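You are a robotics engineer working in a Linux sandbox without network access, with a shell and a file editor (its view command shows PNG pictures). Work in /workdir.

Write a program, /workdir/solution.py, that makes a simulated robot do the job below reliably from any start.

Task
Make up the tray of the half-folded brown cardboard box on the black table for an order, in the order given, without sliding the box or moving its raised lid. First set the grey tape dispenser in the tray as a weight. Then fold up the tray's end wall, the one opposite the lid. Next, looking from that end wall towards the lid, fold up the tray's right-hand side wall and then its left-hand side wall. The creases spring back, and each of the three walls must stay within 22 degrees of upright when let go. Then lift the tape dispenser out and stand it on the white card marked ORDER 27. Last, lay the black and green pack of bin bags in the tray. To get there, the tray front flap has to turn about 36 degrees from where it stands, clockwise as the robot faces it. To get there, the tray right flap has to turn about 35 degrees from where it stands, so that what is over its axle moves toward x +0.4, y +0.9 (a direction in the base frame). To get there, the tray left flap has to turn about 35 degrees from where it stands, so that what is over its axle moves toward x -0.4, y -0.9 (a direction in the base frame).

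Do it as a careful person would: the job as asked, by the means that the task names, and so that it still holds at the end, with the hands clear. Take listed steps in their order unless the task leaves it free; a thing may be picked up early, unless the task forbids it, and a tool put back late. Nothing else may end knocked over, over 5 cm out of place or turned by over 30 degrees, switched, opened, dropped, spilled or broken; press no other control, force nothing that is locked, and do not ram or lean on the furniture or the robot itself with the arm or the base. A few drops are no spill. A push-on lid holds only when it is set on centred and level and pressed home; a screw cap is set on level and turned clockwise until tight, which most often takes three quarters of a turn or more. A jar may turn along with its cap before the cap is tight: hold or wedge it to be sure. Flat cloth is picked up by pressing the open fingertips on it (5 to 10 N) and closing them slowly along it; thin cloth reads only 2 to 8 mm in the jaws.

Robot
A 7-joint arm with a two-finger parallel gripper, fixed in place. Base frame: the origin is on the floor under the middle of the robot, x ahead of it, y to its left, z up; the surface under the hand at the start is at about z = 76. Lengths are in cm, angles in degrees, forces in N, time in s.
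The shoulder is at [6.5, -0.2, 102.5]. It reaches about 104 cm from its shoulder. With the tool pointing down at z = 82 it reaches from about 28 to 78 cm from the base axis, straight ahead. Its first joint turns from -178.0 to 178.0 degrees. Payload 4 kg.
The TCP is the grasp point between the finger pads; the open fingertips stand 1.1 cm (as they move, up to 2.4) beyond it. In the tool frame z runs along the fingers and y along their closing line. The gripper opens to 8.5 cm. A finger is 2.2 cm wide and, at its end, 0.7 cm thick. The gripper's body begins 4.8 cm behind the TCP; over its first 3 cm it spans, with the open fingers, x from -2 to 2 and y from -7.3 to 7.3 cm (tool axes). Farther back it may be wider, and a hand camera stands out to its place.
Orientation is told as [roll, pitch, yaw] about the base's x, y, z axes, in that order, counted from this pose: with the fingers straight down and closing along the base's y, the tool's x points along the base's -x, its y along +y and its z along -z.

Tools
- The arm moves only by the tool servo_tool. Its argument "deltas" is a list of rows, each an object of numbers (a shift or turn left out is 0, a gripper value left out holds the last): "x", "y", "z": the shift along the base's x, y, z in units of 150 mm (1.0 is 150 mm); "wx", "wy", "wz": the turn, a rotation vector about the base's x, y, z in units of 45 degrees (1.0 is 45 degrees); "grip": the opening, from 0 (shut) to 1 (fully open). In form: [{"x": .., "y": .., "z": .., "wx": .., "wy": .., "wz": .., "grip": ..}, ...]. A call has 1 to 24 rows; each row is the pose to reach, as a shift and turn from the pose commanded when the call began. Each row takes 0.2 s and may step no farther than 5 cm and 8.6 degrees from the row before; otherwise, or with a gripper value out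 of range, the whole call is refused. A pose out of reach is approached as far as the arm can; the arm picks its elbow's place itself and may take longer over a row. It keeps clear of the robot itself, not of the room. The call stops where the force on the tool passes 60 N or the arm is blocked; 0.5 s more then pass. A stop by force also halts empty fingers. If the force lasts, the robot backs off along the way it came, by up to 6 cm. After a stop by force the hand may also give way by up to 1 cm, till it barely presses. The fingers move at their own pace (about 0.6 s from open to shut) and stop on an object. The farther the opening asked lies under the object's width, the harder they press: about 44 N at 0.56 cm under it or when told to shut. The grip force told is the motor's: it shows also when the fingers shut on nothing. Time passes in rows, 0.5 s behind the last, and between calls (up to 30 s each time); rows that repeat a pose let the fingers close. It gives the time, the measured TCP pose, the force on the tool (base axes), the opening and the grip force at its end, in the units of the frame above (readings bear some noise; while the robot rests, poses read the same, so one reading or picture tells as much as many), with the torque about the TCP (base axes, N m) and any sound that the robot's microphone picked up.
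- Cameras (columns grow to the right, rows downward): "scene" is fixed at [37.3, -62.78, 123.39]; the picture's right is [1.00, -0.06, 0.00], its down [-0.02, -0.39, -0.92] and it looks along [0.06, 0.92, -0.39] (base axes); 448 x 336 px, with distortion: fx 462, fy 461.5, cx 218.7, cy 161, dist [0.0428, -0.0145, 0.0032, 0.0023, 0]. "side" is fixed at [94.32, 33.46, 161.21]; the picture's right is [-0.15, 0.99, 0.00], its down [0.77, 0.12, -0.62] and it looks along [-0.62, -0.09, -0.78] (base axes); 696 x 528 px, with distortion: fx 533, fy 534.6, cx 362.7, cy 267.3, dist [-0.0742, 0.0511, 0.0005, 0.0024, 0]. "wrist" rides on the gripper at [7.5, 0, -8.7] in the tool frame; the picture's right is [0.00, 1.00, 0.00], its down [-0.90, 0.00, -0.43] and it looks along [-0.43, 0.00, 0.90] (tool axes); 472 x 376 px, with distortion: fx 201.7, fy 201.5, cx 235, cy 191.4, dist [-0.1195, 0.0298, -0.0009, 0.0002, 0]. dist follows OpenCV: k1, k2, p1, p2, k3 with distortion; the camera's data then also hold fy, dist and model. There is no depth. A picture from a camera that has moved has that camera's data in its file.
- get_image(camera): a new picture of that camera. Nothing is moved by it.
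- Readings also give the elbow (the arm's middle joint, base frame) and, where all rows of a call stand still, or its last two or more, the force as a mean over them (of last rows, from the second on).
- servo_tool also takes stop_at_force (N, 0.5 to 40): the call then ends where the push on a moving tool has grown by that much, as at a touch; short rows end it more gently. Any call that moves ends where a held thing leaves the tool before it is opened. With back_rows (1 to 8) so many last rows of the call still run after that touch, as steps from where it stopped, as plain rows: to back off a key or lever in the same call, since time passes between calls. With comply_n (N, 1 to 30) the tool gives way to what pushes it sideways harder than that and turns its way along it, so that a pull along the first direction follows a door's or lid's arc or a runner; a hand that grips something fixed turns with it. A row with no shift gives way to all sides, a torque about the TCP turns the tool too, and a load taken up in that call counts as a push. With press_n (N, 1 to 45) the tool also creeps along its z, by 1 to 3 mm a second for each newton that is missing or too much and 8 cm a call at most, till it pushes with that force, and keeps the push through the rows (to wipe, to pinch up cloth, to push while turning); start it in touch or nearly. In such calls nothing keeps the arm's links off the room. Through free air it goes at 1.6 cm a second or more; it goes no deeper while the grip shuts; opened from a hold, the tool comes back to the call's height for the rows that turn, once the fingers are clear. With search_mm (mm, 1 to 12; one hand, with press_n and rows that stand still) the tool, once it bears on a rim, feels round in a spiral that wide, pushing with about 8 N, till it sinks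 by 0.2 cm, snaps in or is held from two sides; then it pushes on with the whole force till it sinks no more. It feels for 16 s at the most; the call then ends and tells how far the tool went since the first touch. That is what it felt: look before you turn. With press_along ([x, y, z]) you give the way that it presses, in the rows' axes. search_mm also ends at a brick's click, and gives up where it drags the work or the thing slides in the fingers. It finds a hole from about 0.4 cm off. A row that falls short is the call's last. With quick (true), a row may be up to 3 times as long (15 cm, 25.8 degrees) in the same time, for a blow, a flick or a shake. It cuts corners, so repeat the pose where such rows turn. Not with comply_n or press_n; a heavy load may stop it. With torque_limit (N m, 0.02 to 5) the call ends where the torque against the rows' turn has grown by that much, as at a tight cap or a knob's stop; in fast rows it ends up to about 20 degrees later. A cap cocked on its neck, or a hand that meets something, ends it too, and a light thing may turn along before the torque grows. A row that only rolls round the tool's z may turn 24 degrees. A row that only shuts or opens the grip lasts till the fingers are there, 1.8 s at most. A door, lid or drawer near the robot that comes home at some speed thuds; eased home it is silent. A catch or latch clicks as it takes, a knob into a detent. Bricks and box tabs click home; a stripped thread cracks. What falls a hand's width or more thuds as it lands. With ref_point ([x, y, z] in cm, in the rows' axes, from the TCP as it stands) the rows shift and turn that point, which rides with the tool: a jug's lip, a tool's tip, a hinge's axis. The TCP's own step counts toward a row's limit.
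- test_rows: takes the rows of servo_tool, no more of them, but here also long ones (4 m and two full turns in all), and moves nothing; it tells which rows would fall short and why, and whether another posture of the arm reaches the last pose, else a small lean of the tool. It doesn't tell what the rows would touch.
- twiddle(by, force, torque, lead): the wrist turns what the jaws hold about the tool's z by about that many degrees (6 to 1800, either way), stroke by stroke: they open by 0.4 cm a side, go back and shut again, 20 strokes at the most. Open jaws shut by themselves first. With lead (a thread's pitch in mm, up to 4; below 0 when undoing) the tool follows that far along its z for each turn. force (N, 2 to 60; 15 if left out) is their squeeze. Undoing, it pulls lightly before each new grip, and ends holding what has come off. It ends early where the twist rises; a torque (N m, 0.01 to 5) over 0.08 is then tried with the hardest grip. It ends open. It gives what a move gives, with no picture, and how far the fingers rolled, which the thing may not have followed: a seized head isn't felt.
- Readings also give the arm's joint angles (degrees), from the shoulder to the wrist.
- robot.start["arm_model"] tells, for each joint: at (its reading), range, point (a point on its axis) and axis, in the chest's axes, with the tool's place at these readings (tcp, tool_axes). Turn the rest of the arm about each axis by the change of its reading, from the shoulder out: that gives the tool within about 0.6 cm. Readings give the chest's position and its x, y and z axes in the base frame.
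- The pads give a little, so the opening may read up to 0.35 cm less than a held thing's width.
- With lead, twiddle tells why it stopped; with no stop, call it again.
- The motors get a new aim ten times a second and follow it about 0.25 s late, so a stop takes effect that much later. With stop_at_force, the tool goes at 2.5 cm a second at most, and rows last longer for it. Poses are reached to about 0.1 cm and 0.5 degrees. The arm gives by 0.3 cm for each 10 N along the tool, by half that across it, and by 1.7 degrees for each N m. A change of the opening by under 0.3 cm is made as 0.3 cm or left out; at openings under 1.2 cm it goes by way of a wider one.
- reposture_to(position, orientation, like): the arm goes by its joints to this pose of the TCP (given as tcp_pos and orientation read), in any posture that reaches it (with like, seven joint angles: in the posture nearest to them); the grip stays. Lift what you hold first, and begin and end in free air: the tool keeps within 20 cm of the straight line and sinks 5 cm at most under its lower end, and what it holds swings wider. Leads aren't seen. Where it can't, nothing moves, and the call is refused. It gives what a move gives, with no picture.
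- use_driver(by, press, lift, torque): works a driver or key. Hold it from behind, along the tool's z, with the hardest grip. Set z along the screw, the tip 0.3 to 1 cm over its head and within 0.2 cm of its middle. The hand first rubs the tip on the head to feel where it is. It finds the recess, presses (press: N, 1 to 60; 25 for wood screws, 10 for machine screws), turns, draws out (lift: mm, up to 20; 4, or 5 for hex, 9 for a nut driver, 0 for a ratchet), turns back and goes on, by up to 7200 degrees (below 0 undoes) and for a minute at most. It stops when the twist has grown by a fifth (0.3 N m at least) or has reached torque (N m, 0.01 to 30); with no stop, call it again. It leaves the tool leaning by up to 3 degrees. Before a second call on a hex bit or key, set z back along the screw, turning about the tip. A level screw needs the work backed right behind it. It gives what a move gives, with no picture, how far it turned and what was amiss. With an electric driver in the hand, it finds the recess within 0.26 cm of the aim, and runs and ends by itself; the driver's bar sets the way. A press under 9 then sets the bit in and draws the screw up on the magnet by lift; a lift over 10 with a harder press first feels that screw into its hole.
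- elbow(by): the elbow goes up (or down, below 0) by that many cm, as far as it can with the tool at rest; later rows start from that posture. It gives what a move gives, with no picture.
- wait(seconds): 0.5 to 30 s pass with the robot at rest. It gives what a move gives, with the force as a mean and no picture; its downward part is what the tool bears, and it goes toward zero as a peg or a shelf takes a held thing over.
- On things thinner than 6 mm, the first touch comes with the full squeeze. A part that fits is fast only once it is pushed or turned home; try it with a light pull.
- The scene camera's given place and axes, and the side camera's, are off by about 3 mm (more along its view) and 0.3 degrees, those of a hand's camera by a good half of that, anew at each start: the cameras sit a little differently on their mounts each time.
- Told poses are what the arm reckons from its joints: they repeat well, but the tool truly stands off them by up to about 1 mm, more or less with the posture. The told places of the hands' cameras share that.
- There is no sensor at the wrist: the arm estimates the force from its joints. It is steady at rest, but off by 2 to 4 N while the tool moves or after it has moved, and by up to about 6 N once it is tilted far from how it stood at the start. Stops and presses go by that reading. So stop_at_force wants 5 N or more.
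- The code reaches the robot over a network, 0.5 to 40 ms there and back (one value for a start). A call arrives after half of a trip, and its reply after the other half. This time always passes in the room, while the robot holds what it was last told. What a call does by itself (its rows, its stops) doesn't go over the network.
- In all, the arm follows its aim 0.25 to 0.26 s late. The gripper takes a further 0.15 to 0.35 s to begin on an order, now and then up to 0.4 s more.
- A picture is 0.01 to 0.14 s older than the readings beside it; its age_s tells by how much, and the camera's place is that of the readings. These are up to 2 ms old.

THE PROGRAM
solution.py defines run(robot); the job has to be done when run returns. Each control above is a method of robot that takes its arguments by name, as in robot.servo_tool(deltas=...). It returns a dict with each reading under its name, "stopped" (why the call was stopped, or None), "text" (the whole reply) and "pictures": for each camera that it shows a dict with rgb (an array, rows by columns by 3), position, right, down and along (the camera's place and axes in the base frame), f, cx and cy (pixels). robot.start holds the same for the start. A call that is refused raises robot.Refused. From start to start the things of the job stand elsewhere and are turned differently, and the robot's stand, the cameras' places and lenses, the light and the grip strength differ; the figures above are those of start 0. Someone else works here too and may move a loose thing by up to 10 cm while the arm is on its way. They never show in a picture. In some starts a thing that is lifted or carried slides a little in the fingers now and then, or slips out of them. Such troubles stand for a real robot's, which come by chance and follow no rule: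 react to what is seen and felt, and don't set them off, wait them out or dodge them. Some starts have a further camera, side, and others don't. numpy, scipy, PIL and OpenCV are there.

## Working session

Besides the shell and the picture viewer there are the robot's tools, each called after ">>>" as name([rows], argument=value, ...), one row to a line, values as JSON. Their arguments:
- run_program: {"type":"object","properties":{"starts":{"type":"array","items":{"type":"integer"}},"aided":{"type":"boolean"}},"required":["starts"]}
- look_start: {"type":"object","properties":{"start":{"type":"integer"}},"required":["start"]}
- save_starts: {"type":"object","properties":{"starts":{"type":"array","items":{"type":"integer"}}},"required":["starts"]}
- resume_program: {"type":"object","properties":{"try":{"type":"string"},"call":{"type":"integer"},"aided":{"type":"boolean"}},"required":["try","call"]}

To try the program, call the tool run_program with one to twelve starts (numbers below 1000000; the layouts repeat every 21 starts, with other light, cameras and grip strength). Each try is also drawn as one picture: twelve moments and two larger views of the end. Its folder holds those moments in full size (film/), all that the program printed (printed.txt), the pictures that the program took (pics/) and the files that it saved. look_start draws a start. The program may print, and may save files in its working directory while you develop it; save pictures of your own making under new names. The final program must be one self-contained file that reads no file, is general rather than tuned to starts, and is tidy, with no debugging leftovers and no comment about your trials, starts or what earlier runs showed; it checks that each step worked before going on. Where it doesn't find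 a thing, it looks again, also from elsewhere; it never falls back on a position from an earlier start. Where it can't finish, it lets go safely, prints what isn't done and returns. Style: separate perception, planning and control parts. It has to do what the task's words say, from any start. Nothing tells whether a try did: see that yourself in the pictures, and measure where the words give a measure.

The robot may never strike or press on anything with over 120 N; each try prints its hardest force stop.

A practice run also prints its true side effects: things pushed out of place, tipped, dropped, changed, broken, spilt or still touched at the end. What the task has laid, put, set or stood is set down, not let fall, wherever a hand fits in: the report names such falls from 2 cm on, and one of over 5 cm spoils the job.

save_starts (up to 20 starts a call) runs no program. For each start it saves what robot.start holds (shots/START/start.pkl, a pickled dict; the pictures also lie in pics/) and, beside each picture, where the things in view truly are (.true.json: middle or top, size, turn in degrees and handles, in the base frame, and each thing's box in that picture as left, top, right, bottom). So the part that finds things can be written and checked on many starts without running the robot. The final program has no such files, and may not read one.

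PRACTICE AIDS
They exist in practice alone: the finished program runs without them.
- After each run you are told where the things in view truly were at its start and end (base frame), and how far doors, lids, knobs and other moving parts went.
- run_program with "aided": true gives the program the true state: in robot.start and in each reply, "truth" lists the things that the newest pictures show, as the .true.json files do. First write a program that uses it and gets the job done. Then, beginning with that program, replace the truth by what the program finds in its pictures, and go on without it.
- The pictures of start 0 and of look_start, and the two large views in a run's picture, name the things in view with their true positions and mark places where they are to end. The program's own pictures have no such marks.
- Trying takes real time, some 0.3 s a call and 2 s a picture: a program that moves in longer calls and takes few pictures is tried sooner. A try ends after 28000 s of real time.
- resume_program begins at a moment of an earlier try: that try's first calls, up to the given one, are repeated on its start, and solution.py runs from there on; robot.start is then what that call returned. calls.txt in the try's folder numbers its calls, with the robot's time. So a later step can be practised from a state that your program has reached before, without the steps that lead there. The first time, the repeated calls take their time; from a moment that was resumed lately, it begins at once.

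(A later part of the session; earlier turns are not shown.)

>>> run_program(starts=[162,163,164,165,166,167,168,169,170,171,172,173])

```text
start 162: the program ran to its end; ended at 238 s after 111 calls; force stops 0; side effects: none; picture: runs/040_start162/film.png
truly, at the start (base frame, cm): tape dispenser middle [67.9, -4.2, 79.6], turned 45.0 degrees; half-folded box middle [48.1, 19.8, 76.1], turned -25.0 degrees; tray front flap middle [36.0, 25.4, 78.4], turned to 54.0 degrees (shut 90.0, open 0.0); tray right flap middle [42.5, 8.9, 78.4], turned to 55.0 degrees (shut 90.0, open 0.0); tray left flap middle [52.8, 31.0, 78.4], turned to 55.0 degrees (shut 90.0, open 0.0); order card middle [24.0, 38.2, 76.1], turned 45.0 degrees; roll of bin bags middle [26.2, 58.6, 78.6], turned 45.0 degrees; lid right corner tab middle [59.4, 2.5, 100.7], turned to 85.4 degrees (shut 85.0, open 0.0); lid right flap middle [58.1, 1.5, 88.5], turned to 73.0 degrees (shut 73.0, open 0.0); lid front flap middle [64.7, 12.0, 100.0], turned to 74.0 degrees (shut 74.0, open 0.0); lid top flap middle [65.8, 11.5, 87.4], turned to 82.0 degrees (shut 82.0, open 0.0); lid right back tab middle [56.2, 2.0, 77.6], turned to 87.7 degrees (shut 88.0, open 0.0); lid left corner tab middle [68.6, 22.2, 100.7], turned to 85.4 degrees (shut 85.0, open 0.0); lid left flap middle [68.5, 23.8, 88.5], turned to 73.0 degrees (shut 73.0, open 0.0); lid back flap middle [61.5, 13.5, 76.1], turned to -0.0 degrees (shut 98.0, open 0.0); tray right corner tab middle [32.4, 15.4, 79.8], turned to 81.0 degrees (shut 90.0, open 0.0)
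truly, at the end (base frame, cm): tape dispenser middle [24.1, 38.1, 79.8], turned -134.0 degrees; half-folded box middle [48.1, 19.7, 76.1], turned -25.0 degrees; tray front flap middle [37.1, 24.8, 78.9], turned to 80.7 degrees (shut 90.0, open 0.0); tray right flap middle [43.1, 10.2, 78.9], turned to 88.0 degrees (shut 90.0, open 0.0); tray left flap middle [52.1, 29.6, 78.9], turned to 89.7 degrees (shut 90.0, open 0.0); order card middle [24.1, 38.2, 76.1], turned 45.0 degrees; roll of bin bags middle [48.4, 19.5, 78.8], turned -26.0 degrees; lid front flap middle [64.7, 12.0, 100.0], turned to 74.0 degrees (shut 74.0, open 0.0); lid right corner tab middle [59.4, 2.4, 100.7], turned to 85.4 degrees (shut 85.0, open 0.0); lid left corner tab middle [68.6, 22.2, 100.7], turned to 85.4 degrees (shut 85.0, open 0.0); lid right flap middle [58.1, 1.5, 88.5], turned to 73.0 degrees (shut 73.0, open 0.0); lid top flap middle [65.8, 11.5, 87.4], turned to 82.0 degrees (shut 82.0, open 0.0); tray right corner tab middle [34.2, 15.7, 79.7], turned to 121.1 degrees (shut 90.0, open 0.0); lid left flap middle [68.5, 23.7, 88.5], turned to 73.0 degrees (shut 73.0, open 0.0); tray left corner tab middle [42.2, 32.9, 79.7], turned to 123.7 degrees (shut 90.0, open 0.0); lid right back tab middle [56.1, 1.9, 77.6], turned to 87.7 degrees (shut 88.0, open 0.0)
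truly, parts that move: tray front flap turns from 90 (shut) to 0 (open) degrees: 54 at the start, 53.9 to 102.9 on the way, 80.7 at the end; tray right flap turns from 90 (shut) to 0 (open) degrees: 55 at the start, 54.9 to 105.6 on the way, 88 at the end; tray left flap turns from 90 (shut) to 0 (open) degrees: 55 at the start, 54.9 to 107.5 on the way, 89.7 at the end; lid right corner tab turns from 85 (shut) to 0 (open) degrees: 85.4 at the start, 85.4 to 85.4 on the way, 85.4 at the end; lid right flap turns from 73 (shut) to 0 (open) degrees: 73 at the start, 73 to 73 on the way, 73 at the end; lid front flap turns from 74 (shut) to 0 (open) degrees: 74 at the start, 74 to 74 on the way, 74 at the end; lid top flap turns from 82 (shut) to 0 (open) degrees: 82 at the start, 82 to 82 on the way, 82 at the end; lid right back tab turns from 88 (shut) to 0 (open) degrees: 87.7 at the start, 87.7 to 87.7 on the way, 87.7 at the end
Done.

start 163: the program ran to its end; ended at 239 s after 111 calls; force stops 0; side effects: none; picture: runs/040_start163/film.png
truly, at the start (base frame, cm): tape dispenser middle [75.0, 2.9, 79.6], turned 45.0 degrees; half-folded box middle [55.1, 26.9, 76.1], turned -25.0 degrees; tray front flap middle [43.1, 32.5, 78.4], turned to 54.0 degrees (shut 90.0, open 0.0); tray right flap middle [49.5, 16.1, 78.4], turned to 55.0 degrees (shut 90.0, open 0.0); tray left flap middle [59.8, 38.1, 78.4], turned to 55.0 degrees (shut 90.0, open 0.0); order card middle [31.1, 45.3, 76.1], turned 45.0 degrees; roll of bin bags middle [33.3, 65.7, 78.6], turned 45.0 degrees; tray right corner tab middle [39.4, 22.6, 79.8], turned to 81.0 degrees (shut 90.0, open 0.0); tray left corner tab middle [48.4, 42.1, 79.7], turned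 to 64.0 degrees (shut 90.0, open 0.0); lid right corner tab middle [66.5, 9.6, 100.7], turned to 85.4 degrees (shut 85.0, open 0.0); lid front flap middle [71.8, 19.1, 100.0], turned to 74.0 degrees (shut 74.0, open 0.0); lid left corner tab middle [75.7, 29.4, 100.7], turned to 85.4 degrees (shut 85.0, open 0.0); lid right flap middle [65.2, 8.7, 88.5], turned to 73.0 degrees (shut 73.0, open 0.0); lid top flap middle [72.9, 18.6, 87.4], turned to 82.0 degrees (shut 82.0, open 0.0); lid left flap middle [75.6, 30.9, 88.5], turned to 73.0 degrees (shut 73.0, open 0.0)
truly, at the end (base frame, cm): tape dispenser middle [31.0, 45.5, 79.8], turned -135.0 degrees; half-folded box middle [55.2, 26.9, 76.1], turned -25.0 degrees; tray front flap middle [44.2, 32.0, 78.9], turned to 80.9 degrees (shut 90.0, open 0.0); tray right flap middle [50.2, 17.5, 78.9], turned to 89.5 degrees (shut 90.0, open 0.0); tray left flap middle [59.3, 36.9, 78.9], turned to 87.1 degrees (shut 90.0, open 0.0); order card middle [31.1, 45.3, 76.1], turned 45.0 degrees; roll of bin bags middle [55.5, 26.9, 78.8], turned -25.0 degrees; lid right corner tab middle [66.5, 9.6, 100.7], turned to 85.4 degrees (shut 85.0, open 0.0); lid front flap middle [71.8, 19.2, 100.0], turned to 74.0 degrees (shut 74.0, open 0.0); tray right corner tab middle [41.3, 23.0, 79.7], turned to 123.6 degrees (shut 90.0, open 0.0); lid right flap middle [65.2, 8.7, 88.5], turned to 73.0 degrees (shut 73.0, open 0.0); lid left corner tab middle [75.7, 29.4, 100.7], turned to 85.4 degrees (shut 85.0, open 0.0); tray left corner tab middle [49.4, 40.1, 79.7], turned to 119.1 degrees (shut 90.0, open 0.0); lid top flap middle [72.9, 18.7, 87.4], turned to 82.0 degrees (shut 82.0, open 0.0); lid left flap middle [75.6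, 30.9, 88.5], turned to 73.0 degrees (shut 73.0, open 0.0); lid right back tab middle [63.2, 9.1, 77.6], turned to 87.7 degrees (shut 88.0, open 0.0)
truly, parts that move: tray front flap turns from 90 (shut) to 0 (open) degrees: 54 at the start, 53.9 to 103 on the way, 80.9 at the end; tray right flap turns from 90 (shut) to 0 (open) degrees: 55 at the start, 54.9 to 107.5 on the way, 89.5 at the end; tray left flap turns from 90 (shut) to 0 (open) degrees: 55 at the start, 54.9 to 104.9 on the way, 87.1 at the end; tray right corner tab turns from 90 (shut) to 0 (open) degrees: 81 at the start, 81 to 141.6 on the way, 123.6 at the end; tray left corner tab turns from 90 (shut) to 0 (open) degrees: 64 at the start, 64 to 137 on the way, 119.1 at the end; lid right corner tab turns from 85 (shut) to 0 (open) degrees: 85.4 at the start, 85.4 to 85.4 on the way, 85.4 at the end; lid front flap turns from 74 (shut) to 0 (open) degrees: 74 at the start, 74 to 74 on the way, 74 at the end; lid left corner tab turns from 85 (shut) to 0 (open) degrees: 85.4 at the start, 85.4 to 85.4 on the way, 85.4 at the end
Done.

start 164: the program ran to its end; ended at 256 s after 122 calls; force stops 0; side effects: none; picture: runs/040_start164/film.png
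truly, at the start (base frame, cm): tape dispenser middle [60.8, 2.9, 79.6], turned 45.0 degrees; half-folded box middle [41.0, 26.9, 76.1], turned -25.0 degrees; tray front flap middle [29.0, 32.5, 78.4], turned to 54.0 degrees (shut 90.0, open 0.0); tray right flap middle [35.4, 16.0, 78.4], turned to 55.0 degrees (shut 90.0, open 0.0); tray left flap middle [45.7, 38.1, 78.4], turned to 55.0 degrees (shut 90.0, open 0.0); order card middle [17.0, 45.3, 76.1], turned 45.0 degrees; roll of bin bags middle [19.1, 65.7, 78.6], turned 45.0 degrees; lid right corner tab middle [52.3, 9.6, 100.7], turned to 85.4 degrees (shut 85.0, open 0.0); lid front flap middle [57.6, 19.1, 100.0], turned to 74.0 degrees (shut 74.0, open 0.0); lid left corner tab middle [61.5, 29.3, 100.7], turned to 85.4 degrees (shut 85.0, open 0.0); lid right flap middle [51.1, 8.7, 88.5], turned to 73.0 degrees (shut 73.0, open 0.0); lid top flap middle [58.7, 18.6, 87.4], turned to 82.0 degrees (shut 82.0, open 0.0); lid left flap middle [61.4, 30.9, 88.5], turned to 73.0 degrees (shut 73.0, open 0.0); lid right back tab middle [49.1, 9.1, 77.6], turned to 87.7 degrees (shut 88.0, open 0.0); tray right corner tab middle [25.3, 22.6, 79.8], turned to 81.0 degrees (shut 90.0, open 0.0); lid back flap middle [54.4, 20.6, 76.1], turned to -0.0 degrees (shut 98.0, open 0.0)
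truly, at the end (base frame, cm): tape dispenser middle [17.0, 45.1, 79.8], turned 45.0 degrees; half-folded box middle [41.0, 26.9, 76.1], turned -25.0 degrees; tray front flap middle [30.0, 32.0, 78.8], turned to 80.2 degrees (shut 90.0, open 0.0); tray right flap middle [36.0, 17.3, 78.9], turned to 87.0 degrees (shut 90.0, open 0.0); tray left flap middle [45.0, 36.7, 78.9], turned to 89.7 degrees (shut 90.0, open 0.0); order card middle [17.0, 45.3, 76.1], turned 45.0 degrees; roll of bin bags middle [41.3, 26.8, 78.8], turned -26.0 degrees; lid front flap middle [57.6, 19.1, 100.0], turned to 74.0 degrees (shut 74.0, open 0.0); lid right corner tab middle [52.3, 9.6, 100.7], turned to 85.4 degrees (shut 85.0, open 0.0); lid left corner tab middle [61.5, 29.3, 100.7], turned to 85.4 degrees (shut 85.0, open 0.0); lid right flap middle [51.1, 8.6, 88.5], turned to 73.0 degrees (shut 73.0, open 0.0); lid top flap middle [58.7, 18.6, 87.4], turned to 82.0 degrees (shut 82.0, open 0.0); lid left flap middle [61.4, 30.9, 88.5], turned to 73.0 degrees (shut 73.0, open 0.0); tray right corner tab middle [27.1, 22.8, 79.7], turned to 119.4 degrees (shut 90.0, open 0.0); tray left corner tab middle [35.1, 40.0, 79.7], turned to 122.6 degrees (shut 90.0, open 0.0); lid back flap middle [54.4, 20.6, 76.1], turned to -0.0 degrees (shut 98.0, open 0.0)
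truly, parts that move: tray front flap turns from 90 (shut) to 0 (open) degrees: 54 at the start, 53.9 to 102.1 on the way, 80.2 at the end; tray right flap turns from 90 (shut) to 0 (open) degrees: 55 at the start, 54.9 to 105.1 on the way, 87 at the end; tray left flap turns from 90 (shut) to 0 (open) degrees: 55 at the start, 54.9 to 107.2 on the way, 89.7 at the end; lid right corner tab turns from 85 (shut) to 0 (open) degrees: 85.4 at the start, 85.4 to 85.4 on the way, 85.4 at the end; lid front flap turns from 74 (shut) to 0 (open) degrees: 74 at the start, 74 to 74 on the way, 74 at the end; lid left corner tab turns from 85 (shut) to 0 (open) degrees: 85.4 at the start, 85.4 to 85.4 on the way, 85.4 at the end; lid right flap turns from 73 (shut) to 0 (open) degrees: 73 at the start, 73 to 73 on the way, 73 at the end; lid top flap turns from 82 (shut) to 0 (open) degrees: 82 at the start, 82 to 82 on the way, 82 at the end
Trying again: the pack of bin bags is not where it was.
Done.

start 165: the program ran to its end; ended at 233 s after 111 calls; force stops 0; side effects: none; picture: runs/040_start165/film.png
truly, at the start (base frame, cm): tape dispenser middle [75.0, 2.9, 79.6], turned 45.0 degrees; half-folded box middle [55.1, 26.9, 76.1], turned -25.0 degrees; tray front flap middle [43.1, 32.5, 78.4], turned to 54.0 degrees (shut 90.0, open 0.0); tray right flap middle [49.5, 16.1, 78.4], turned to 55.0 degrees (shut 90.0, open 0.0); tray left flap middle [59.8, 38.1, 78.4], turned to 55.0 degrees (shut 90.0, open 0.0); order card middle [31.1, 45.3, 76.1], turned 45.0 degrees; roll of bin bags middle [33.3, 65.7, 78.6], turned 45.0 degrees; lid right corner tab middle [66.5, 9.6, 100.7], turned to 85.4 degrees (shut 85.0, open 0.0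); lid right flap middle [65.2, 8.7, 88.5], turned to 73.0 degrees (shut 73.0, open 0.0); lid right back tab middle [63.2, 9.1, 77.6], turned to 87.7 degrees (shut 88.0, open 0.0); lid front flap middle [71.8, 19.1, 100.0], turned to 74.0 degrees (shut 74.0, open 0.0); lid top flap middle [72.9, 18.6, 87.4], turned to 82.0 degrees (shut 82.0, open 0.0); tray right flap middle [61.1, -28.6, 64.3], turned to 16.5 degrees (shut 90.0, open 0.0); tray right flap middle [60.9, -28.6, 63.8], turned to 9.6 degrees (shut 90.0, open 0.0); tray right corner tab middle [72.0, -19.0, 64.5], turned to -0.1 degrees (shut 90.0, open 0.0); tray right flap middle [60.9, -28.4, 63.4], turned to 5.7 degrees (shut 90.0, open 0.0)
truly, at the end (base frame, cm): tape dispenser middle [30.7, 44.7, 79.8], turned -135.0 degrees; half-folded box middle [55.1, 26.8, 76.1], turned -25.0 degrees; tray front flap middle [44.0, 32.0, 78.8], turned to 76.9 degrees (shut 90.0, open 0.0); tray right flap middle [50.1, 17.3, 78.9], turned to 87.6 degrees (shut 90.0, open 0.0); tray left flap middle [59.2, 36.8, 78.9], turned to 87.4 degrees (shut 90.0, open 0.0); order card middle [31.1, 45.3, 76.1], turned 45.0 degrees; roll of bin bags middle [55.3, 26.6, 78.8], turned -25.0 degrees; lid right corner tab middle [66.4, 9.6, 100.7], turned to 85.4 degrees (shut 85.0, open 0.0); lid front flap middle [71.8, 19.1, 100.0], turned to 74.0 degrees (shut 74.0, open 0.0); tray right corner tab middle [41.1, 22.8, 79.8], turned to 116.5 degrees (shut 90.0, open 0.0); lid right flap middle [65.2, 8.6, 88.5], turned to 73.0 degrees (shut 73.0, open 0.0); lid left corner tab middle [75.6, 29.3, 100.7], turned to 85.4 degrees (shut 85.0, open 0.0); tray left corner tab middle [49.2, 40.2, 79.8], turned to 115.6 degrees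 (shut 90.0, open 0.0); lid top flap middle [72.8, 18.6, 87.4], turned to 82.0 degrees (shut 82.0, open 0.0); lid left flap middle [75.5, 30.9, 88.5], turned to 73.0 degrees (shut 73.0, open 0.0); lid right back tab middle [63.2, 9.1, 77.6], turned to 87.7 degrees (shut 88.0, open 0.0)
truly, parts that move: tray front flap turns from 90 (shut) to 0 (open) degrees: 54 at the start, 53.9 to 98.6 on the way, 76.9 at the end; tray right flap turns from 90 (shut) to 0 (open) degrees: 55 at the start, 55 to 55 on the way, 55 at the end; tray left flap turns from 90 (shut) to 0 (open) degrees: 55 at the start, 54.9 to 105.3 on the way, 87.4 at the end; lid right corner tab turns from 85 (shut) to 0 (open) degrees: 85.4 at the start, 85.4 to 85.4 on the way, 85.4 at the end; lid right flap turns from 73 (shut) to 0 (open) degrees: 73 at the start, 73 to 73 on the way, 73 at the end; lid right back tab turns from 88 (shut) to 0 (open) degrees: 87.7 at the start, 87.7 to 87.7 on the way, 87.7 at the end; lid front flap turns from 74 (shut) to 0 (open) degrees: 74 at the start, 74 to 74 on the way, 74 at the end; lid top flap turns from 82 (shut) to 0 (open) degrees: 82 at the start, 82 to 82 on the way, 82 at the end
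Done.

start 166: the program ran to its end; ended at 239 s after 111 calls; force stops 0; side effects: none; picture: runs/040_start166/film.png
truly, at the start (base frame, cm): tape dispenser middle [71.4, -0.7, 79.6], turned 45.0 degrees; half-folded box middle [51.6, 23.3, 76.1], turned -25.0 degrees; tray front flap middle [39.6, 29.0, 78.4], turned to 54.0 degrees (shut 90.0, open 0.0); tray right flap middle [46.0, 12.5, 78.4], turned to 55.0 degrees (shut 90.0, open 0.0); tray left flap middle [56.3, 34.6, 78.4], turned to 55.0 degrees (shut 90.0, open 0.0); order card middle [27.6, 41.7, 76.1], turned 45.0 degrees; roll of bin bags middle [29.8, 62.2, 78.6], turned 45.0 degrees; box lid middle [1.9, 71.4, 106.5], turned to -0.0 degrees (shut 0.0, open 98.0); takeaway box middle [1.6, 71.2, 104.6], turned -138.0 degrees; box lid middle [1.7, 71.9, 100.1], turned to -0.0 degrees (shut 0.0, open 98.0); takeaway box middle [1.4, 71.7, 98.2], turned -139.0 degrees; takeaway box middle [-0.2, 72.7, 111.1], turned -139.0 degrees; tray left corner tab middle [44.9, 38.6, 79.7], turned to 64.0 degrees (shut 90.0, open 0.0); box lid middle [0.0, 73.0, 112.9], turned to -0.0 degrees (shut 0.0, open 98.0); box lid middle [1.0, 72.5, 93.6], turned to -0.0 degrees (shut 0.0, open 98.0); tray right corner tab middle [35.9, 19.0, 79.8], turned to 81.0 degrees (shut 90.0, open 0.0)
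truly, at the end (base frame, cm): tape dispenser middle [27.1, 41.7, 79.8], turned -135.0 degrees; half-folded box middle [51.6, 23.4, 76.1], turned -25.0 degrees; tray front flap middle [40.5, 28.6, 78.8], turned to 77.5 degrees (shut 90.0, open 0.0); tray right flap middle [46.7, 13.9, 78.9], turned to 88.7 degrees (shut 90.0, open 0.0); tray left flap middle [55.7, 33.2, 78.9], turned to 88.8 degrees (shut 90.0, open 0.0); order card middle [27.6, 41.8, 76.1], turned 45.0 degrees; roll of bin bags middle [51.7, 23.2, 78.8], turned -26.0 degrees; lid right corner tab middle [63.0, 6.1, 100.7], turned to 85.4 degrees (shut 85.0, open 0.0); lid front flap middle [68.3, 15.6, 100.0], turned to 74.0 degrees (shut 74.0, open 0.0); lid left corner tab middle [72.2, 25.8, 100.7], turned to 85.4 degrees (shut 85.0, open 0.0); tray right corner tab middle [37.6, 19.4, 79.8], turned to 118.5 degrees (shut 90.0, open 0.0); lid right flap middle [61.7, 5.1, 88.5], turned to 73.0 degrees (shut 73.0, open 0.0); lid top flap middle [69.4, 15.1, 87.4], turned to 82.0 degrees (shut 82.0, open 0.0); tray left corner tab middle [45.7, 36.7, 79.8], turned to 118.6 degrees (shut 90.0, open 0.0); lid left flap middle [72.1, 27.4, 88.5], turned to 73.0 degrees (shut 73.0, open 0.0); lid right back tab middle [59.7, 5.6, 77.6], turned to 87.7 degrees (shut 88.0, open 0.0)
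truly, parts that move: tray front flap turns from 90 (shut) to 0 (open) degrees: 54 at the start, 53.9 to 98.8 on the way, 77.5 at the end; tray right flap turns from 90 (shut) to 0 (open) degrees: 55 at the start, 54.9 to 106.7 on the way, 88.7 at the end; tray left flap turns from 90 (shut) to 0 (open) degrees: 55 at the start, 54.9 to 105.7 on the way, 88.8 at the end; box lid turns from 0 (shut) to 98 (open) degrees: -0 at the start, -0 to -0 on the way, -0 at the end; box lid turns from 0 (shut) to 98 (open) degrees: -0 at the start, -0 to -0 on the way, -0 at the end; tray left corner tab turns from 90 (shut) to 0 (open) degrees: 64 at the start, 64 to 133.7 on the way, 118.6 at the end; box lid turns from 0 (shut) to 98 (open) degrees: -0 at the start, -0 to -0 on the way, -0 at the end; box lid turns from 0 (shut) to 98 (open) degrees: -0 at the start, -0 to -0 on the way, -0 at the end
Done.

start 167: the program ran to its end; ended at 242 s after 111 calls; force stops 0; side effects: none; picture: runs/040_start167/film.png
truly, at the start (base frame, cm): tape dispenser middle [75.0, 2.9, 79.6], turned 45.0 degrees; half-folded box middle [55.1, 26.9, 76.1], turned -25.0 degrees; tray front flap middle [43.1, 32.5, 78.4], turned to 54.0 degrees (shut 90.0, open 0.0); tray right flap middle [49.5, 16.1, 78.4], turned to 55.0 degrees (shut 90.0, open 0.0); tray left flap middle [59.8, 38.1, 78.4], turned to 55.0 degrees (shut 90.0, open 0.0); order card middle [31.1, 45.3, 76.1], turned 45.0 degrees; roll of bin bags middle [33.3, 65.7, 78.6], turned 45.0 degrees; tray right corner tab middle [39.4, 22.6, 79.8], turned to 81.0 degrees (shut 90.0, open 0.0); tray left corner tab middle [48.4, 42.1, 79.7], turned to 64.0 degrees (shut 90.0, open 0.0);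 box lid middle [5.4, 75.0, 106.5], turned to -0.0 degrees (shut 0.0, open 98.0); takeaway box middle [5.1, 74.7, 104.6], turned -138.0 degrees
truly, at the end (base frame, cm): tape dispenser middle [30.7, 45.1, 79.8], turned -135.0 degrees; half-folded box middle [55.1, 26.9, 76.1], turned -25.0 degrees; tray front flap middle [44.1, 32.0, 78.8], turned to 78.0 degrees (shut 90.0, open 0.0); tray right flap middle [50.2, 17.4, 78.9], turned to 87.4 degrees (shut 90.0, open 0.0); tray left flap middle [59.2, 36.7, 78.9], turned to 90.2 degrees (shut 90.0, open 0.0); order card middle [31.1, 45.3, 76.1], turned 45.0 degrees; roll of bin bags middle [55.1, 26.9, 78.8], turned -26.0 degrees; lid right corner tab middle [66.5, 9.6, 100.7], turned to 85.4 degrees (shut 85.0, open 0.0); lid front flap middle [71.8, 19.1, 100.0], turned to 74.0 degrees (shut 74.0, open 0.0); tray right corner tab middle [41.1, 22.8, 79.8], turned to 117.5 degrees (shut 90.0, open 0.0); lid right flap middle [65.2, 8.6, 88.5], turned to 73.0 degrees (shut 73.0, open 0.0); lid left corner tab middle [75.7, 29.3, 100.7], turned to 85.4 degrees (shut 85.0, open 0.0); tray left corner tab middle [49.1, 40.1, 79.7], turned to 121.3 degrees (shut 90.0, open 0.0); lid top flap middle [72.9, 18.6, 87.4], turned to 82.0 degrees (shut 82.0, open 0.0); lid left flap middle [75.6, 30.9, 88.5], turned to 73.0 degrees (shut 73.0, open 0.0); lid right back tab middle [63.2, 9.1, 77.6], turned to 87.7 degrees (shut 88.0, open 0.0)
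truly, parts that move: tray front flap turns from 90 (shut) to 0 (open) degrees: 54 at the start, 53.9 to 99.4 on the way, 78 at the end; tray right flap turns from 90 (shut) to 0 (open) degrees: 55 at the start, 54.9 to 105.4 on the way, 87.4 at the end; tray left flap turns from 90 (shut) to 0 (open) degrees: 55 at the start, 54.9 to 107.7 on the way, 90.2 at the end; tray right corner tab turns from 90 (shut) to 0 (open) degrees: 81 at the start, -0.1 to 135.6 on the way, 117.5 at the end; tray left corner tab turns from 90 (shut) to 0 (open) degrees: 64 at the start, 64 to 138.1 on the way, 121.3 at the end; box lid turns from 0 (shut) to 98 (open) degrees: -0 at the start, -0 to -0 on the way, -0 at the end; lid right corner tab turns from 85 (shut) to 0 (open) degrees: 85.4 at the start, 85.4 to 85.4 on the way, 85.4 at the end; lid front flap turns from 74 (shut) to 0 (open) degrees: 74 at the start, 74 to 74 on the way, 74 at the end
Done.

start 168: the program ran to its end; ended at 431 s after 199 calls; force stops 0; side effects: bags was dropped, not set down; roll of bin bags was let fall 7 cm into its place; picture: runs/040_start168/film.png
truly, at the start (base frame, cm): tape dispenser middle [64.3, -0.7, 79.6], turned 45.0 degrees; half-folded box middle [44.5, 23.3, 76.1], turned -25.0 degrees; tray front flap middle [32.5, 29.0, 78.4], turned to 54.0 degrees (shut 90.0, open 0.0); tray right flap middle [38.9, 12.5, 78.4], turned to 55.0 degrees (shut 90.0, open 0.0); tray left flap middle [49.3, 34.6, 78.4], turned to 55.0 degrees (shut 90.0, open 0.0); order card middle [20.5, 41.7, 76.1], turned 45.0 degrees; roll of bin bags middle [22.7, 62.2, 78.6], turned 45.0 degrees; lid right corner tab middle [55.9, 6.0, 100.7], turned to 85.4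 degrees (shut 85.0, open 0.0); lid right flap middle [54.6, 5.1, 88.5], turned to 73.0 degrees (shut 73.0, open 0.0); lid front flap middle [61.2, 15.6, 100.0], turned to 74.0 degrees (shut 74.0, open 0.0); lid right back tab middle [52.6, 5.5, 77.6], turned to 87.7 degrees (shut 88.0, open 0.0); lid top flap middle [62.3, 15.1, 87.4], turned to 82.0 degrees (shut 82.0, open 0.0); cardboard scrap middle [77.1, -16.1, 76.1], turned -45.0 degrees; cardboard disc middle [80.3, -11.1, 76.1], turned -45.0 degrees; lid back flap middle [57.9, 17.1, 76.1], turned to -0.0 degrees (shut 98.0, open 0.0); cardboard disc middle [80.8, -9.2, 76.1], turned -45.0 degrees
truly, at the end (base frame, cm): tape dispenser middle [20.6, 41.9, 79.8], turned 46.0 degrees; half-folded box middle [44.6, 23.3, 76.1], turned -25.0 degrees; tray front flap middle [33.5, 28.5, 78.8], turned to 79.3 degrees (shut 90.0, open 0.0); tray right flap middle [39.6, 13.9, 78.9], turned to 87.8 degrees (shut 90.0, open 0.0); tray left flap middle [48.6, 33.2, 78.9], turned to 88.2 degrees (shut 90.0, open 0.0); order card middle [20.5, 41.7, 76.1], turned 45.0 degrees; roll of bin bags middle [30.2, 50.9, 80.5], turned 26.0 degrees; tray left corner tab middle [38.7, 36.6, 79.7], turned to 119.5 degrees (shut 90.0, open 0.0); tray right corner tab middle [30.6, 19.3, 79.7], turned to 119.1 degrees (shut 90.0, open 0.0); kitchen roll pack middle [59.7, 60.1, 106.0], turned -46.0 degrees; lid left corner tab middle [65.1, 25.8, 100.7], turned to 85.4 degrees (shut 85.0, open 0.0); lid front flap middle [61.2, 15.6, 100.0], turned to 74.0 degrees (shut 74.0, open 0.0); kitchen roll pack middle [60.1, 60.1, 126.0], turned -45.0 degrees; lid right corner tab middle [55.9, 6.0, 100.7], turned to 85.4 degrees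 (shut 85.0, open 0.0)
truly, parts that move: tray front flap turns from 90 (shut) to 0 (open) degrees: 54 at the start, 53.9 to 101.7 on the way, 79.3 at the end; tray right flap turns from 90 (shut) to 0 (open) degrees: 55 at the start, 54.9 to 105.6 on the way, 87.8 at the end; tray left flap turns from 90 (shut) to 0 (open) degrees: 55 at the start, 54.9 to 105.9 on the way, 88.2 at the end; lid right corner tab turns from 85 (shut) to 0 (open) degrees: 85.4 at the start, 85.4 to 85.4 on the way, 85.4 at the end; lid right flap turns from 73 (shut) to 0 (open) degrees: 73 at the start, 73 to 73 on the way, 73 at the end; lid front flap turns from 74 (shut) to 0 (open) degrees: 74 at the start, 74 to 74 on the way, 74 at the end; lid right back tab turns from 88 (shut) to 0 (open) degrees: 87.7 at the start, 87.7 to 87.7 on the way, 87.7 at the end; lid top flap turns from 82 (shut) to 0 (open) degrees: 82 at the start, 82 to 82 on the way, 82 at the end
Trying again: the thing slipped out of the fingers.
Trying again: the pack of bin bags is not where it was.
Trying again: the pack of bin bags is not where it was.
Trying again: the pack of bin bags is not where it was.
Trying again: the pack of bin bags is not where it was.
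Trying again: the pack of bin bags is not where it was.
Trying again: the pack of bin bags is not where it was.
Trying again: the pack of bin bags is not where it was.
Stopped, because the pack of bin bags could not be put in its place.
Not done: lay the pack of bin bags in the tray; see that the pack lies the right way up; see that the walls are still up.

start 169: the program ran to its end; ended at 272 s after 130 calls; force stops 0; side effects: none; picture: runs/040_start169/film.png
truly, at the start (base frame, cm): tape dispenser middle [75.0, 2.8, 79.6], turned 45.0 degrees; half-folded box middle [55.2, 26.9, 76.1], turned -25.0 degrees; tray front flap middle [43.1, 32.5, 78.4], turned to 54.0 degrees (shut 90.0, open 0.0); tray right flap middle [49.6, 16.0, 78.4], turned to 55.0 degrees (shut 90.0, open 0.0); tray left flap middle [59.9, 38.1, 78.4], turned to 55.0 degrees (shut 90.0, open 0.0); order card middle [31.1, 45.3, 76.1], turned 45.0 degrees; roll of bin bags middle [33.3, 65.7, 78.6], turned 45.0 degrees; lid right corner tab middle [66.5, 9.6, 100.7], turned to 85.4 degrees (shut 85.0, open 0.0); lid right flap middle [65.2, 8.6, 88.5], turned to 73.0 degrees (shut 73.0, open 0.0); lid front flap middle [71.8, 19.1, 100.0], turned to 74.0 degrees (shut 74.0, open 0.0); lid right back tab middle [63.2, 9.1, 77.6], turned to 87.7 degrees (shut 88.0, open 0.0); tray right corner tab middle [39.5, 22.6, 79.8], turned to 81.0 degrees (shut 90.0, open 0.0); lid top flap middle [72.9, 18.6, 87.4], turned to 82.0 degrees (shut 82.0, open 0.0); lid left corner tab middle [75.7, 29.3, 100.7], turned to 85.4 degrees (shut 85.0, open 0.0); lid back flap middle [68.5, 20.6, 76.1], turned to -0.0 degrees (shut 98.0, open 0.0)
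truly, at the end (base frame, cm): tape dispenser middle [30.6, 45.3, 79.8], turned -135.0 degrees; half-folded box middle [55.2, 26.9, 76.1], turned -25.0 degrees; tray front flap middle [44.1, 32.1, 78.8], turned to 77.2 degrees (shut 90.0, open 0.0); tray right flap middle [50.3, 17.6, 78.9], turned to 90.6 degrees (shut 90.0, open 0.0); tray left flap middle [59.3, 36.9, 78.9], turned to 86.0 degrees (shut 90.0, open 0.0); order card middle [31.1, 45.2, 76.1], turned 45.0 degrees; roll of bin bags middle [55.0, 27.3, 78.8], turned -25.0 degrees; lid right corner tab middle [66.5, 9.6, 100.7], turned to 85.4 degrees (shut 85.0, open 0.0); lid front flap middle [71.8, 19.2, 100.0], turned to 74.0 degrees (shut 74.0, open 0.0); tray right corner tab middle [41.1, 23.0, 79.8], turned to 120.9 degrees (shut 90.0, open 0.0); lid right flap middle [65.2, 8.7, 88.5], turned to 73.0 degrees (shut 73.0, open 0.0); lid left corner tab middle [75.7, 29.4, 100.7], turned to 85.4 degrees (shut 85.0, open 0.0); tray left corner tab middle [49.3, 40.3, 79.8], turned to 113.6 degrees (shut 90.0, open 0.0); lid top flap middle [72.9, 18.6, 87.4], turned to 82.0 degrees (shut 82.0, open 0.0); lid left flap middle [75.6, 30.9, 88.5], turned to 73.0 degrees (shut 73.0, open 0.0); lid right back tab middle [63.3, 9.1, 77.6], turned to 87.7 degrees (shut 88.0, open 0.0)
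truly, parts that move: tray front flap turns from 90 (shut) to 0 (open) degrees: 54 at the start, 53.9 to 99.3 on the way, 77.2 at the end; tray right flap turns from 90 (shut) to 0 (open) degrees: 55 at the start, 54.9 to 108.4 on the way, 90.6 at the end; tray left flap turns from 90 (shut) to 0 (open) degrees: 55 at the start, 54.9 to 103.8 on the way, 86 at the end; lid right corner tab turns from 85 (shut) to 0 (open) degrees: 85.4 at the start, 85.4 to 85.4 on the way, 85.4 at the end; lid right flap turns from 73 (shut) to 0 (open) degrees: 73 at the start, 73 to 73 on the way, 73 at the end; lid front flap turns from 74 (shut) to 0 (open) degrees: 74 at the start, 74 to 74 on the way, 74 at the end; lid right back tab turns from 88 (shut) to 0 (open) degrees: 87.7 at the start, 87.7 to 87.7 on the way, 87.7 at the end; tray right corner tab turns from 90 (shut) to 0 (open) degrees: 81 at the start, -0.1 to 138.7 on the way, 120.9 at the end
Trying again: the thing slipped out of the fingers.
Done.

start 170: the program ran to its end; ended at 264 s after 131 calls; force stops 0; side effects: none; picture: runs/040_start170/film.png
truly, at the start (base frame, cm): tape dispenser middle [64.3, 6.4, 79.6], turned 45.0 degrees; half-folded box middle [44.5, 30.4, 76.1], turned -25.0 degrees; tray front flap middle [32.5, 36.0, 78.4], turned to 54.0 degrees (shut 90.0, open 0.0); tray right flap middle [38.9, 19.6, 78.4], turned to 55.0 degrees (shut 90.0, open 0.0); tray left flap middle [49.3, 41.7, 78.4], turned to 55.0 degrees (shut 90.0, open 0.0); order card middle [20.5, 48.8, 76.1], turned 45.0 degrees; roll of bin bags middle [22.7, 69.2, 78.6], turned 45.0 degrees; tray right corner tab middle [28.8, 26.1, 79.8], turned to 81.0 degrees (shut 90.0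, open 0.0); tray left corner tab middle [37.9, 45.7, 79.7], turned to 64.0 degrees (shut 90.0, open 0.0); lid right corner tab middle [55.9, 13.1, 100.7], turned to 85.4 degrees (shut 85.0, open 0.0); lid front flap middle [61.2, 22.6, 100.0], turned to 74.0 degrees (shut 74.0, open 0.0); lid right flap middle [54.6, 12.2, 88.5], turned to 73.0 degrees (shut 73.0, open 0.0); lid left corner tab middle [65.1, 32.9, 100.7], turned to 85.4 degrees (shut 85.0, open 0.0); lid top flap middle [62.3, 22.1, 87.4], turned to 82.0 degrees (shut 82.0, open 0.0); lid left flap middle [65.0, 34.4, 88.5], turned to 73.0 degrees (shut 73.0, open 0.0); lid right back tab middle [52.6, 12.6, 77.6], turned to 87.7 degrees (shut 88.0, open 0.0)
truly, at the end (base frame, cm): tape dispenser middle [20.5, 48.9, 79.8], turned 45.0 degrees; half-folded box middle [44.5, 30.4, 76.1], turned -25.0 degrees; tray front flap middle [33.4, 35.6, 78.8], turned to 76.5 degrees (shut 90.0, open 0.0); tray right flap middle [39.6, 20.9, 78.9], turned to 88.2 degrees (shut 90.0, open 0.0); tray left flap middle [48.6, 40.3, 78.9], turned to 88.3 degrees (shut 90.0, open 0.0); order card middle [20.5, 48.8, 76.1], turned 45.0 degrees; roll of bin bags middle [44.5, 30.8, 78.8], turned -25.0 degrees; lid right corner tab middle [55.9, 13.1, 100.7], turned to 85.4 degrees (shut 85.0, open 0.0); lid front flap middle [61.2, 22.6, 100.0], turned to 74.0 degrees (shut 74.0, open 0.0); lid left corner tab middle [65.1, 32.8, 100.7], turned to 85.4 degrees (shut 85.0, open 0.0); lid right flap middle [54.6, 12.2, 88.5], turned to 73.0 degrees (shut 73.0, open 0.0); tray right corner tab middle [30.5, 26.4, 79.8], turned to 116.9 degrees (shut 90.0, open 0.0); lid top flap middle [62.3, 22.1, 87.4], turned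 to 82.0 degrees (shut 82.0, open 0.0); lid left flap middle [65.0, 34.4, 88.5], turned to 73.0 degrees (shut 73.0, open 0.0); tray left corner tab middle [38.5, 43.7, 79.8], turned to 117.3 degrees (shut 90.0, open 0.0); lid right back tab middle [52.6, 12.6, 77.6], turned to 87.7 degrees (shut 88.0, open 0.0)
truly, parts that move: tray front flap turns from 90 (shut) to 0 (open) degrees: 54 at the start, 53.9 to 98.8 on the way, 76.5 at the end; tray right flap turns from 90 (shut) to 0 (open) degrees: 55 at the start, 54.9 to 106.1 on the way, 88.2 at the end; tray left flap turns from 90 (shut) to 0 (open) degrees: 55 at the start, 54.9 to 105.8 on the way, 88.3 at the end; tray right corner tab turns from 90 (shut) to 0 (open) degrees: 81 at the start, 81 to 134.7 on the way, 116.9 at the end; tray left corner tab turns from 90 (shut) to 0 (open) degrees: 64 at the start, 64 to 134.4 on the way, 117.3 at the end; lid right corner tab turns from 85 (shut) to 0 (open) degrees: 85.4 at the start, 85.4 to 85.4 on the way, 85.4 at the end; lid front flap turns from 74 (shut) to 0 (open) degrees: 74 at the start, 74 to 74 on the way, 74 at the end; lid right flap turns from 73 (shut) to 0 (open) degrees: 73 at the start, 73 to 73 on the way, 73 at the end
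Trying again: the thing slipped out of the fingers.
Done.

start 171: the program ran to its end; ended at 359 s after 170 calls; force stops 0; side effects: none; picture: runs/040_start171/film.png
truly, at the start (base frame, cm): tape dispenser middle [71.4, -0.7, 79.6], turned 45.0 degrees; half-folded box middle [51.6, 23.4, 76.1], turned -25.0 degrees; tray front flap middle [39.6, 29.0, 78.4], turned to 54.0 degrees (shut 90.0, open 0.0); tray right flap middle [46.0, 12.5, 78.4], turned to 55.0 degrees (shut 90.0, open 0.0); tray left flap middle [56.3, 34.6, 78.4], turned to 55.0 degrees (shut 90.0, open 0.0); order card middle [27.6, 41.7, 76.1], turned 45.0 degrees; roll of bin bags middle [29.7, 62.2, 78.6], turned 45.0 degrees; lid right corner tab middle [62.9, 6.1, 100.7], turned to 85.4 degrees (shut 85.0, open 0.0); lid right flap middle [61.7, 5.1, 88.5], turned to 73.0 degrees (shut 73.0, open 0.0); lid front flap middle [68.3, 15.6, 100.0], turned to 74.0 degrees (shut 74.0, open 0.0); lid right back tab middle [59.7, 5.6, 77.6], turned to 87.7 degrees (shut 88.0, open 0.0); tray right corner tab middle [35.9, 19.0, 79.8], turned to 81.0 degrees (shut 90.0, open 0.0); lid top flap middle [69.3, 15.1, 87.4], turned to 82.0 degrees (shut 82.0, open 0.0); lid left corner tab middle [72.1, 25.8, 100.7], turned to 85.4 degrees (shut 85.0, open 0.0); lid back flap middle [65.0, 17.1, 76.1], turned to -0.0 degrees (shut 98.0, open 0.0); lid left flap middle [72.0, 27.4, 88.5], turned to 73.0 degrees (shut 73.0, open 0.0)
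truly, at the end (base frame, cm): tape dispenser middle [27.3, 41.6, 79.8], turned -135.0 degrees; half-folded box middle [51.6, 23.3, 76.1], turned -25.0 degrees; tray front flap middle [40.6, 28.5, 78.8], turned to 79.4 degrees (shut 90.0, open 0.0); tray right flap middle [46.6, 13.8, 78.9], turned to 87.0 degrees (shut 90.0, open 0.0); tray left flap middle [55.6, 33.1, 78.9], turned to 90.6 degrees (shut 90.0, open 0.0); order card middle [27.6, 41.8, 76.1], turned 45.0 degrees; roll of bin bags middle [51.8, 23.1, 78.8], turned -25.0 degrees; lid right corner tab middle [62.9, 6.0, 100.7], turned to 85.4 degrees (shut 85.0, open 0.0); lid front flap middle [68.3, 15.6, 100.0], turned to 74.0 degrees (shut 74.0, open 0.0); lid left corner tab middle [72.1, 25.8, 100.7], turned to 85.4 degrees (shut 85.0, open 0.0); tray right corner tab middle [37.7, 19.3, 79.7], turned to 118.1 degrees (shut 90.0, open 0.0); lid right flap middle [61.7, 5.1, 88.5], turned to 73.0 degrees (shut 73.0, open 0.0); lid top flap middle [69.3, 15.1, 87.4], turned to 82.0 degrees (shut 82.0, open 0.0); tray left corner tab middle [45.7, 36.5, 79.7], turned to 123.2 degrees (shut 90.0, open 0.0); lid left flap middle [72.0, 27.4, 88.5], turned to 73.0 degrees (shut 73.0, open 0.0); lid right back tab middle [59.7, 5.6, 77.6], turned to 87.7 degrees (shut 88.0, open 0.0)
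truly, parts that move: tray front flap turns from 90 (shut) to 0 (open) degrees: 54 at the start, 53.9 to 101.7 on the way, 79.4 at the end; tray right flap turns from 90 (shut) to 0 (open) degrees: 55 at the start, 54.9 to 104.9 on the way, 87 at the end; tray left flap turns from 90 (shut) to 0 (open) degrees: 55 at the start, 54.9 to 107.8 on the way, 90.6 at the end; lid right corner tab turns from 85 (shut) to 0 (open) degrees: 85.4 at the start, 85.4 to 85.4 on the way, 85.4 at the end; lid right flap turns from 73 (shut) to 0 (open) degrees: 73 at the start, 73 to 73 on the way, 73 at the end; lid front flap turns from 74 (shut) to 0 (open) degrees: 74 at the start, 74 to 74 on the way, 74 at the end; lid right back tab turns from 88 (shut) to 0 (open) degrees: 87.7 at the start, 87.7 to 87.7 on the way, 87.7 at the end; tray right corner tab turns from 90 (shut) to 0 (open) degrees: 81 at the start, 81 to 136.1 on the way, 118.1 at the end
Trying again: the tape dispenser is not where it was.
Trying again: the tape dispenser is not where it was.
Done.

start 172: the program ran to its end; ended at 251 s after 112 calls; force stops 0; side effects: none; picture: runs/040_start172/film.png
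truly, at the start (base frame, cm): tape dispenser middle [71.4, 6.4, 79.6], turned 45.0 degrees; half-folded box middle [51.6, 30.4, 76.1], turned -25.0 degrees; tray front flap middle [39.6, 36.0, 78.4], turned to 54.0 degrees (shut 90.0, open 0.0); tray right flap middle [46.0, 19.6, 78.4], turned to 55.0 degrees (shut 90.0, open 0.0); tray left flap middle [56.3, 41.7, 78.4], turned to 55.0 degrees (shut 90.0, open 0.0); order card middle [27.6, 48.8, 76.1], turned 45.0 degrees; roll of bin bags middle [29.7, 69.2, 78.6], turned 45.0 degrees; box lid middle [1.7, 79.0, 100.1], turned to -0.0 degrees (shut 0.0, open 98.0); box lid middle [1.9, 78.5, 106.5], turned to -0.0 degrees (shut 0.0, open 98.0); takeaway box middle [1.6, 78.2, 104.6], turned -138.0 degrees; takeaway box middle [1.3, 78.7, 98.2], turned -139.0 degrees; box lid middle [0.9, 79.6, 93.6], turned to -0.0 degrees (shut 0.0, open 98.0); box lid middle [1.6, 79.0, 87.2], turned to -0.0 degrees (shut 0.0, open 98.0); tray right corner tab middle [35.9, 26.1, 79.8], turned to 81.0 degrees (shut 90.0, open 0.0); takeaway box middle [0.6, 79.3, 91.8], turned -138.0 degrees; takeaway box middle [-0.3, 79.8, 111.1], turned -139.0 degrees
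truly, at the end (base frame, cm): tape dispenser middle [27.6, 49.2, 79.8], turned -135.0 degrees; half-folded box middle [51.6, 30.5, 76.1], turned -25.0 degrees; tray front flap middle [40.7, 35.6, 78.9], turned to 82.0 degrees (shut 90.0, open 0.0); tray right flap middle [46.7, 21.1, 78.9], turned to 91.0 degrees (shut 90.0, open 0.0); tray left flap middle [55.7, 40.4, 78.9], turned to 86.7 degrees (shut 90.0, open 0.0); order card middle [27.6, 48.9, 76.1], turned 46.0 degrees; roll of bin bags middle [51.6, 30.6, 78.8], turned -25.0 degrees; lid right corner tab middle [62.9, 13.2, 100.7], turned to 85.4 degrees (shut 85.0, open 0.0); lid front flap middle [68.3, 22.7, 100.0], turned to 74.0 degrees (shut 74.0, open 0.0); tray right corner tab middle [37.8, 26.6, 79.7], turned to 126.8 degrees (shut 90.0, open 0.0); lid right flap middle [61.7, 12.3, 88.5], turned to 73.0 degrees (shut 73.0, open 0.0); lid left corner tab middle [72.2, 32.9, 100.7], turned to 85.4 degrees (shut 85.0, open 0.0); lid top flap middle [69.3, 22.2, 87.4], turned to 82.0 degrees (shut 82.0, open 0.0); tray left corner tab middle [45.9, 43.6, 79.7], turned to 120.8 degrees (shut 90.0, open 0.0); lid left flap middle [72.1, 34.5, 88.5], turned to 73.0 degrees (shut 73.0, open 0.0); lid right back tab middle [59.7, 12.7, 77.6], turned to 87.7 degrees (shut 88.0, open 0.0)
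truly, parts that move: tray front flap turns from 90 (shut) to 0 (open) degrees: 54 at the start, 53.9 to 103.6 on the way, 82 at the end; tray right flap turns from 90 (shut) to 0 (open) degrees: 55 at the start, 54.9 to 109 on the way, 91 at the end; tray left flap turns from 90 (shut) to 0 (open) degrees: 55 at the start, 54.9 to 104.7 on the way, 86.7 at the end; box lid turns from 0 (shut) to 98 (open) degrees: -0 at the start, -0 to -0 on the way, -0 at the end; box lid turns from 0 (shut) to 98 (open) degrees: -0 at the start, -0 to -0 on the way, -0 at the end; box lid turns from 0 (shut) to 98 (open) degrees: -0 at the start, -0 to -0 on the way, -0 at the end; box lid turns from 0 (shut) to 98 (open) degrees: -0 at the start, -0 to -0 on the way, -0 at the end; tray right corner tab turns from 90 (shut) to 0 (open) degrees: 81 at the start, 81 to 144.9 on the way, 126.8 at the end
Done.

start 173: the program ran to its end; ended at 245 s after 112 calls; force stops 0; side effects: none; picture: runs/040_start173/film.png
truly, at the start (base frame, cm): tape dispenser middle [71.4, 6.4, 79.6], turned 45.0 degrees; half-folded box middle [51.6, 30.4, 76.1], turned -25.0 degrees; tray front flap middle [39.6, 36.0, 78.4], turned to 54.0 degrees (shut 90.0, open 0.0); tray right flap middle [46.0, 19.6, 78.4], turned to 55.0 degrees (shut 90.0, open 0.0); tray left flap middle [56.3, 41.7, 78.4], turned to 55.0 degrees (shut 90.0, open 0.0); order card middle [27.6, 48.8, 76.1], turned 45.0 degrees; roll of bin bags middle [29.7, 69.2, 78.6], turned 45.0 degrees; lid right corner tab middle [62.9, 13.1, 100.7], turned to 85.4 degrees (shut 85.0, open 0.0); lid front flap middle [68.3, 22.7, 100.0], turned to 74.0 degrees (shut 74.0, open 0.0); lid right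 flap middle [61.7, 12.2, 88.5], turned to 73.0 degrees (shut 73.0, open 0.0); tray right corner tab middle [35.9, 26.1, 79.8], turned to 81.0 degrees (shut 90.0, open 0.0); lid top flap middle [69.3, 22.2, 87.4], turned to 82.0 degrees (shut 82.0, open 0.0); lid left corner tab middle [72.1, 32.9, 100.7], turned to 85.4 degrees (shut 85.0, open 0.0); lid right back tab middle [59.7, 12.6, 77.6], turned to 87.7 degrees (shut 88.0, open 0.0); lid left flap middle [72.0, 34.4, 88.5], turned to 73.0 degrees (shut 73.0, open 0.0); lid back flap middle [65.0, 24.2, 76.1], turned to -0.0 degrees (shut 98.0, open 0.0)
truly, at the end (base frame, cm): tape dispenser middle [27.6, 48.8, 79.8], turned -135.0 degrees; half-folded box middle [51.6, 30.4, 76.1], turned -25.0 degrees; tray front flap middle [40.7, 35.6, 78.9], turned to 80.8 degrees (shut 90.0, open 0.0); tray right flap middle [46.7, 21.1, 78.9], turned to 90.1 degrees (shut 90.0, open 0.0); tray left flap middle [55.7, 40.4, 78.9], turned to 86.7 degrees (shut 90.0, open 0.0); order card middle [27.6, 48.9, 76.1], turned 45.0 degrees; roll of bin bags middle [51.8, 30.6, 78.8], turned -26.0 degrees; lid right corner tab middle [62.9, 13.1, 100.7], turned to 85.4 degrees (shut 85.0, open 0.0); lid front flap middle [68.3, 22.7, 100.0], turned to 74.0 degrees (shut 74.0, open 0.0); tray right corner tab middle [37.8, 26.5, 79.7], turned to 124.7 degrees (shut 90.0, open 0.0); lid right flap middle [61.7, 12.2, 88.5], turned to 73.0 degrees (shut 73.0, open 0.0); lid left corner tab middle [72.2, 32.9, 100.7], turned to 85.4 degrees (shut 85.0, open 0.0); lid top flap middle [69.3, 22.2, 87.4], turned to 82.0 degrees (shut 82.0, open 0.0); tray left corner tab middle [45.8, 43.7, 79.7], turned to 118.4 degrees (shut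 90.0, open 0.0); lid left flap middle [72.0, 34.5, 88.5], turned to 73.0 degrees (shut 73.0, open 0.0); lid right back tab middle [59.7, 12.7, 77.6], turned to 87.7 degrees (shut 88.0, open 0.0)
truly, parts that move: tray front flap turns from 90 (shut) to 0 (open) degrees: 54 at the start, 53.9 to 102.7 on the way, 80.8 at the end; tray right flap turns from 90 (shut) to 0 (open) degrees: 55 at the start, 54.9 to 107.8 on the way, 90.1 at the end; tray left flap turns from 90 (shut) to 0 (open) degrees: 55 at the start, 54.9 to 104.4 on the way, 86.7 at the end; lid right corner tab turns from 85 (shut) to 0 (open) degrees: 85.4 at the start, 85.4 to 85.4 on the way, 85.4 at the end; lid front flap turns from 74 (shut) to 0 (open) degrees: 74 at the start, 74 to 74 on the way, 74 at the end; lid right flap turns from 73 (shut) to 0 (open) degrees: 73 at the start, 73 to 73 on the way, 73 at the end; tray right corner tab turns from 90 (shut) to 0 (open) degrees: 81 at the start, 81 to 142.5 on the way, 124.7 at the end; lid top flap turns from 82 (shut) to 0 (open) degrees: 82 at the start, 82 to 82 on the way, 82 at the end
Done.
```

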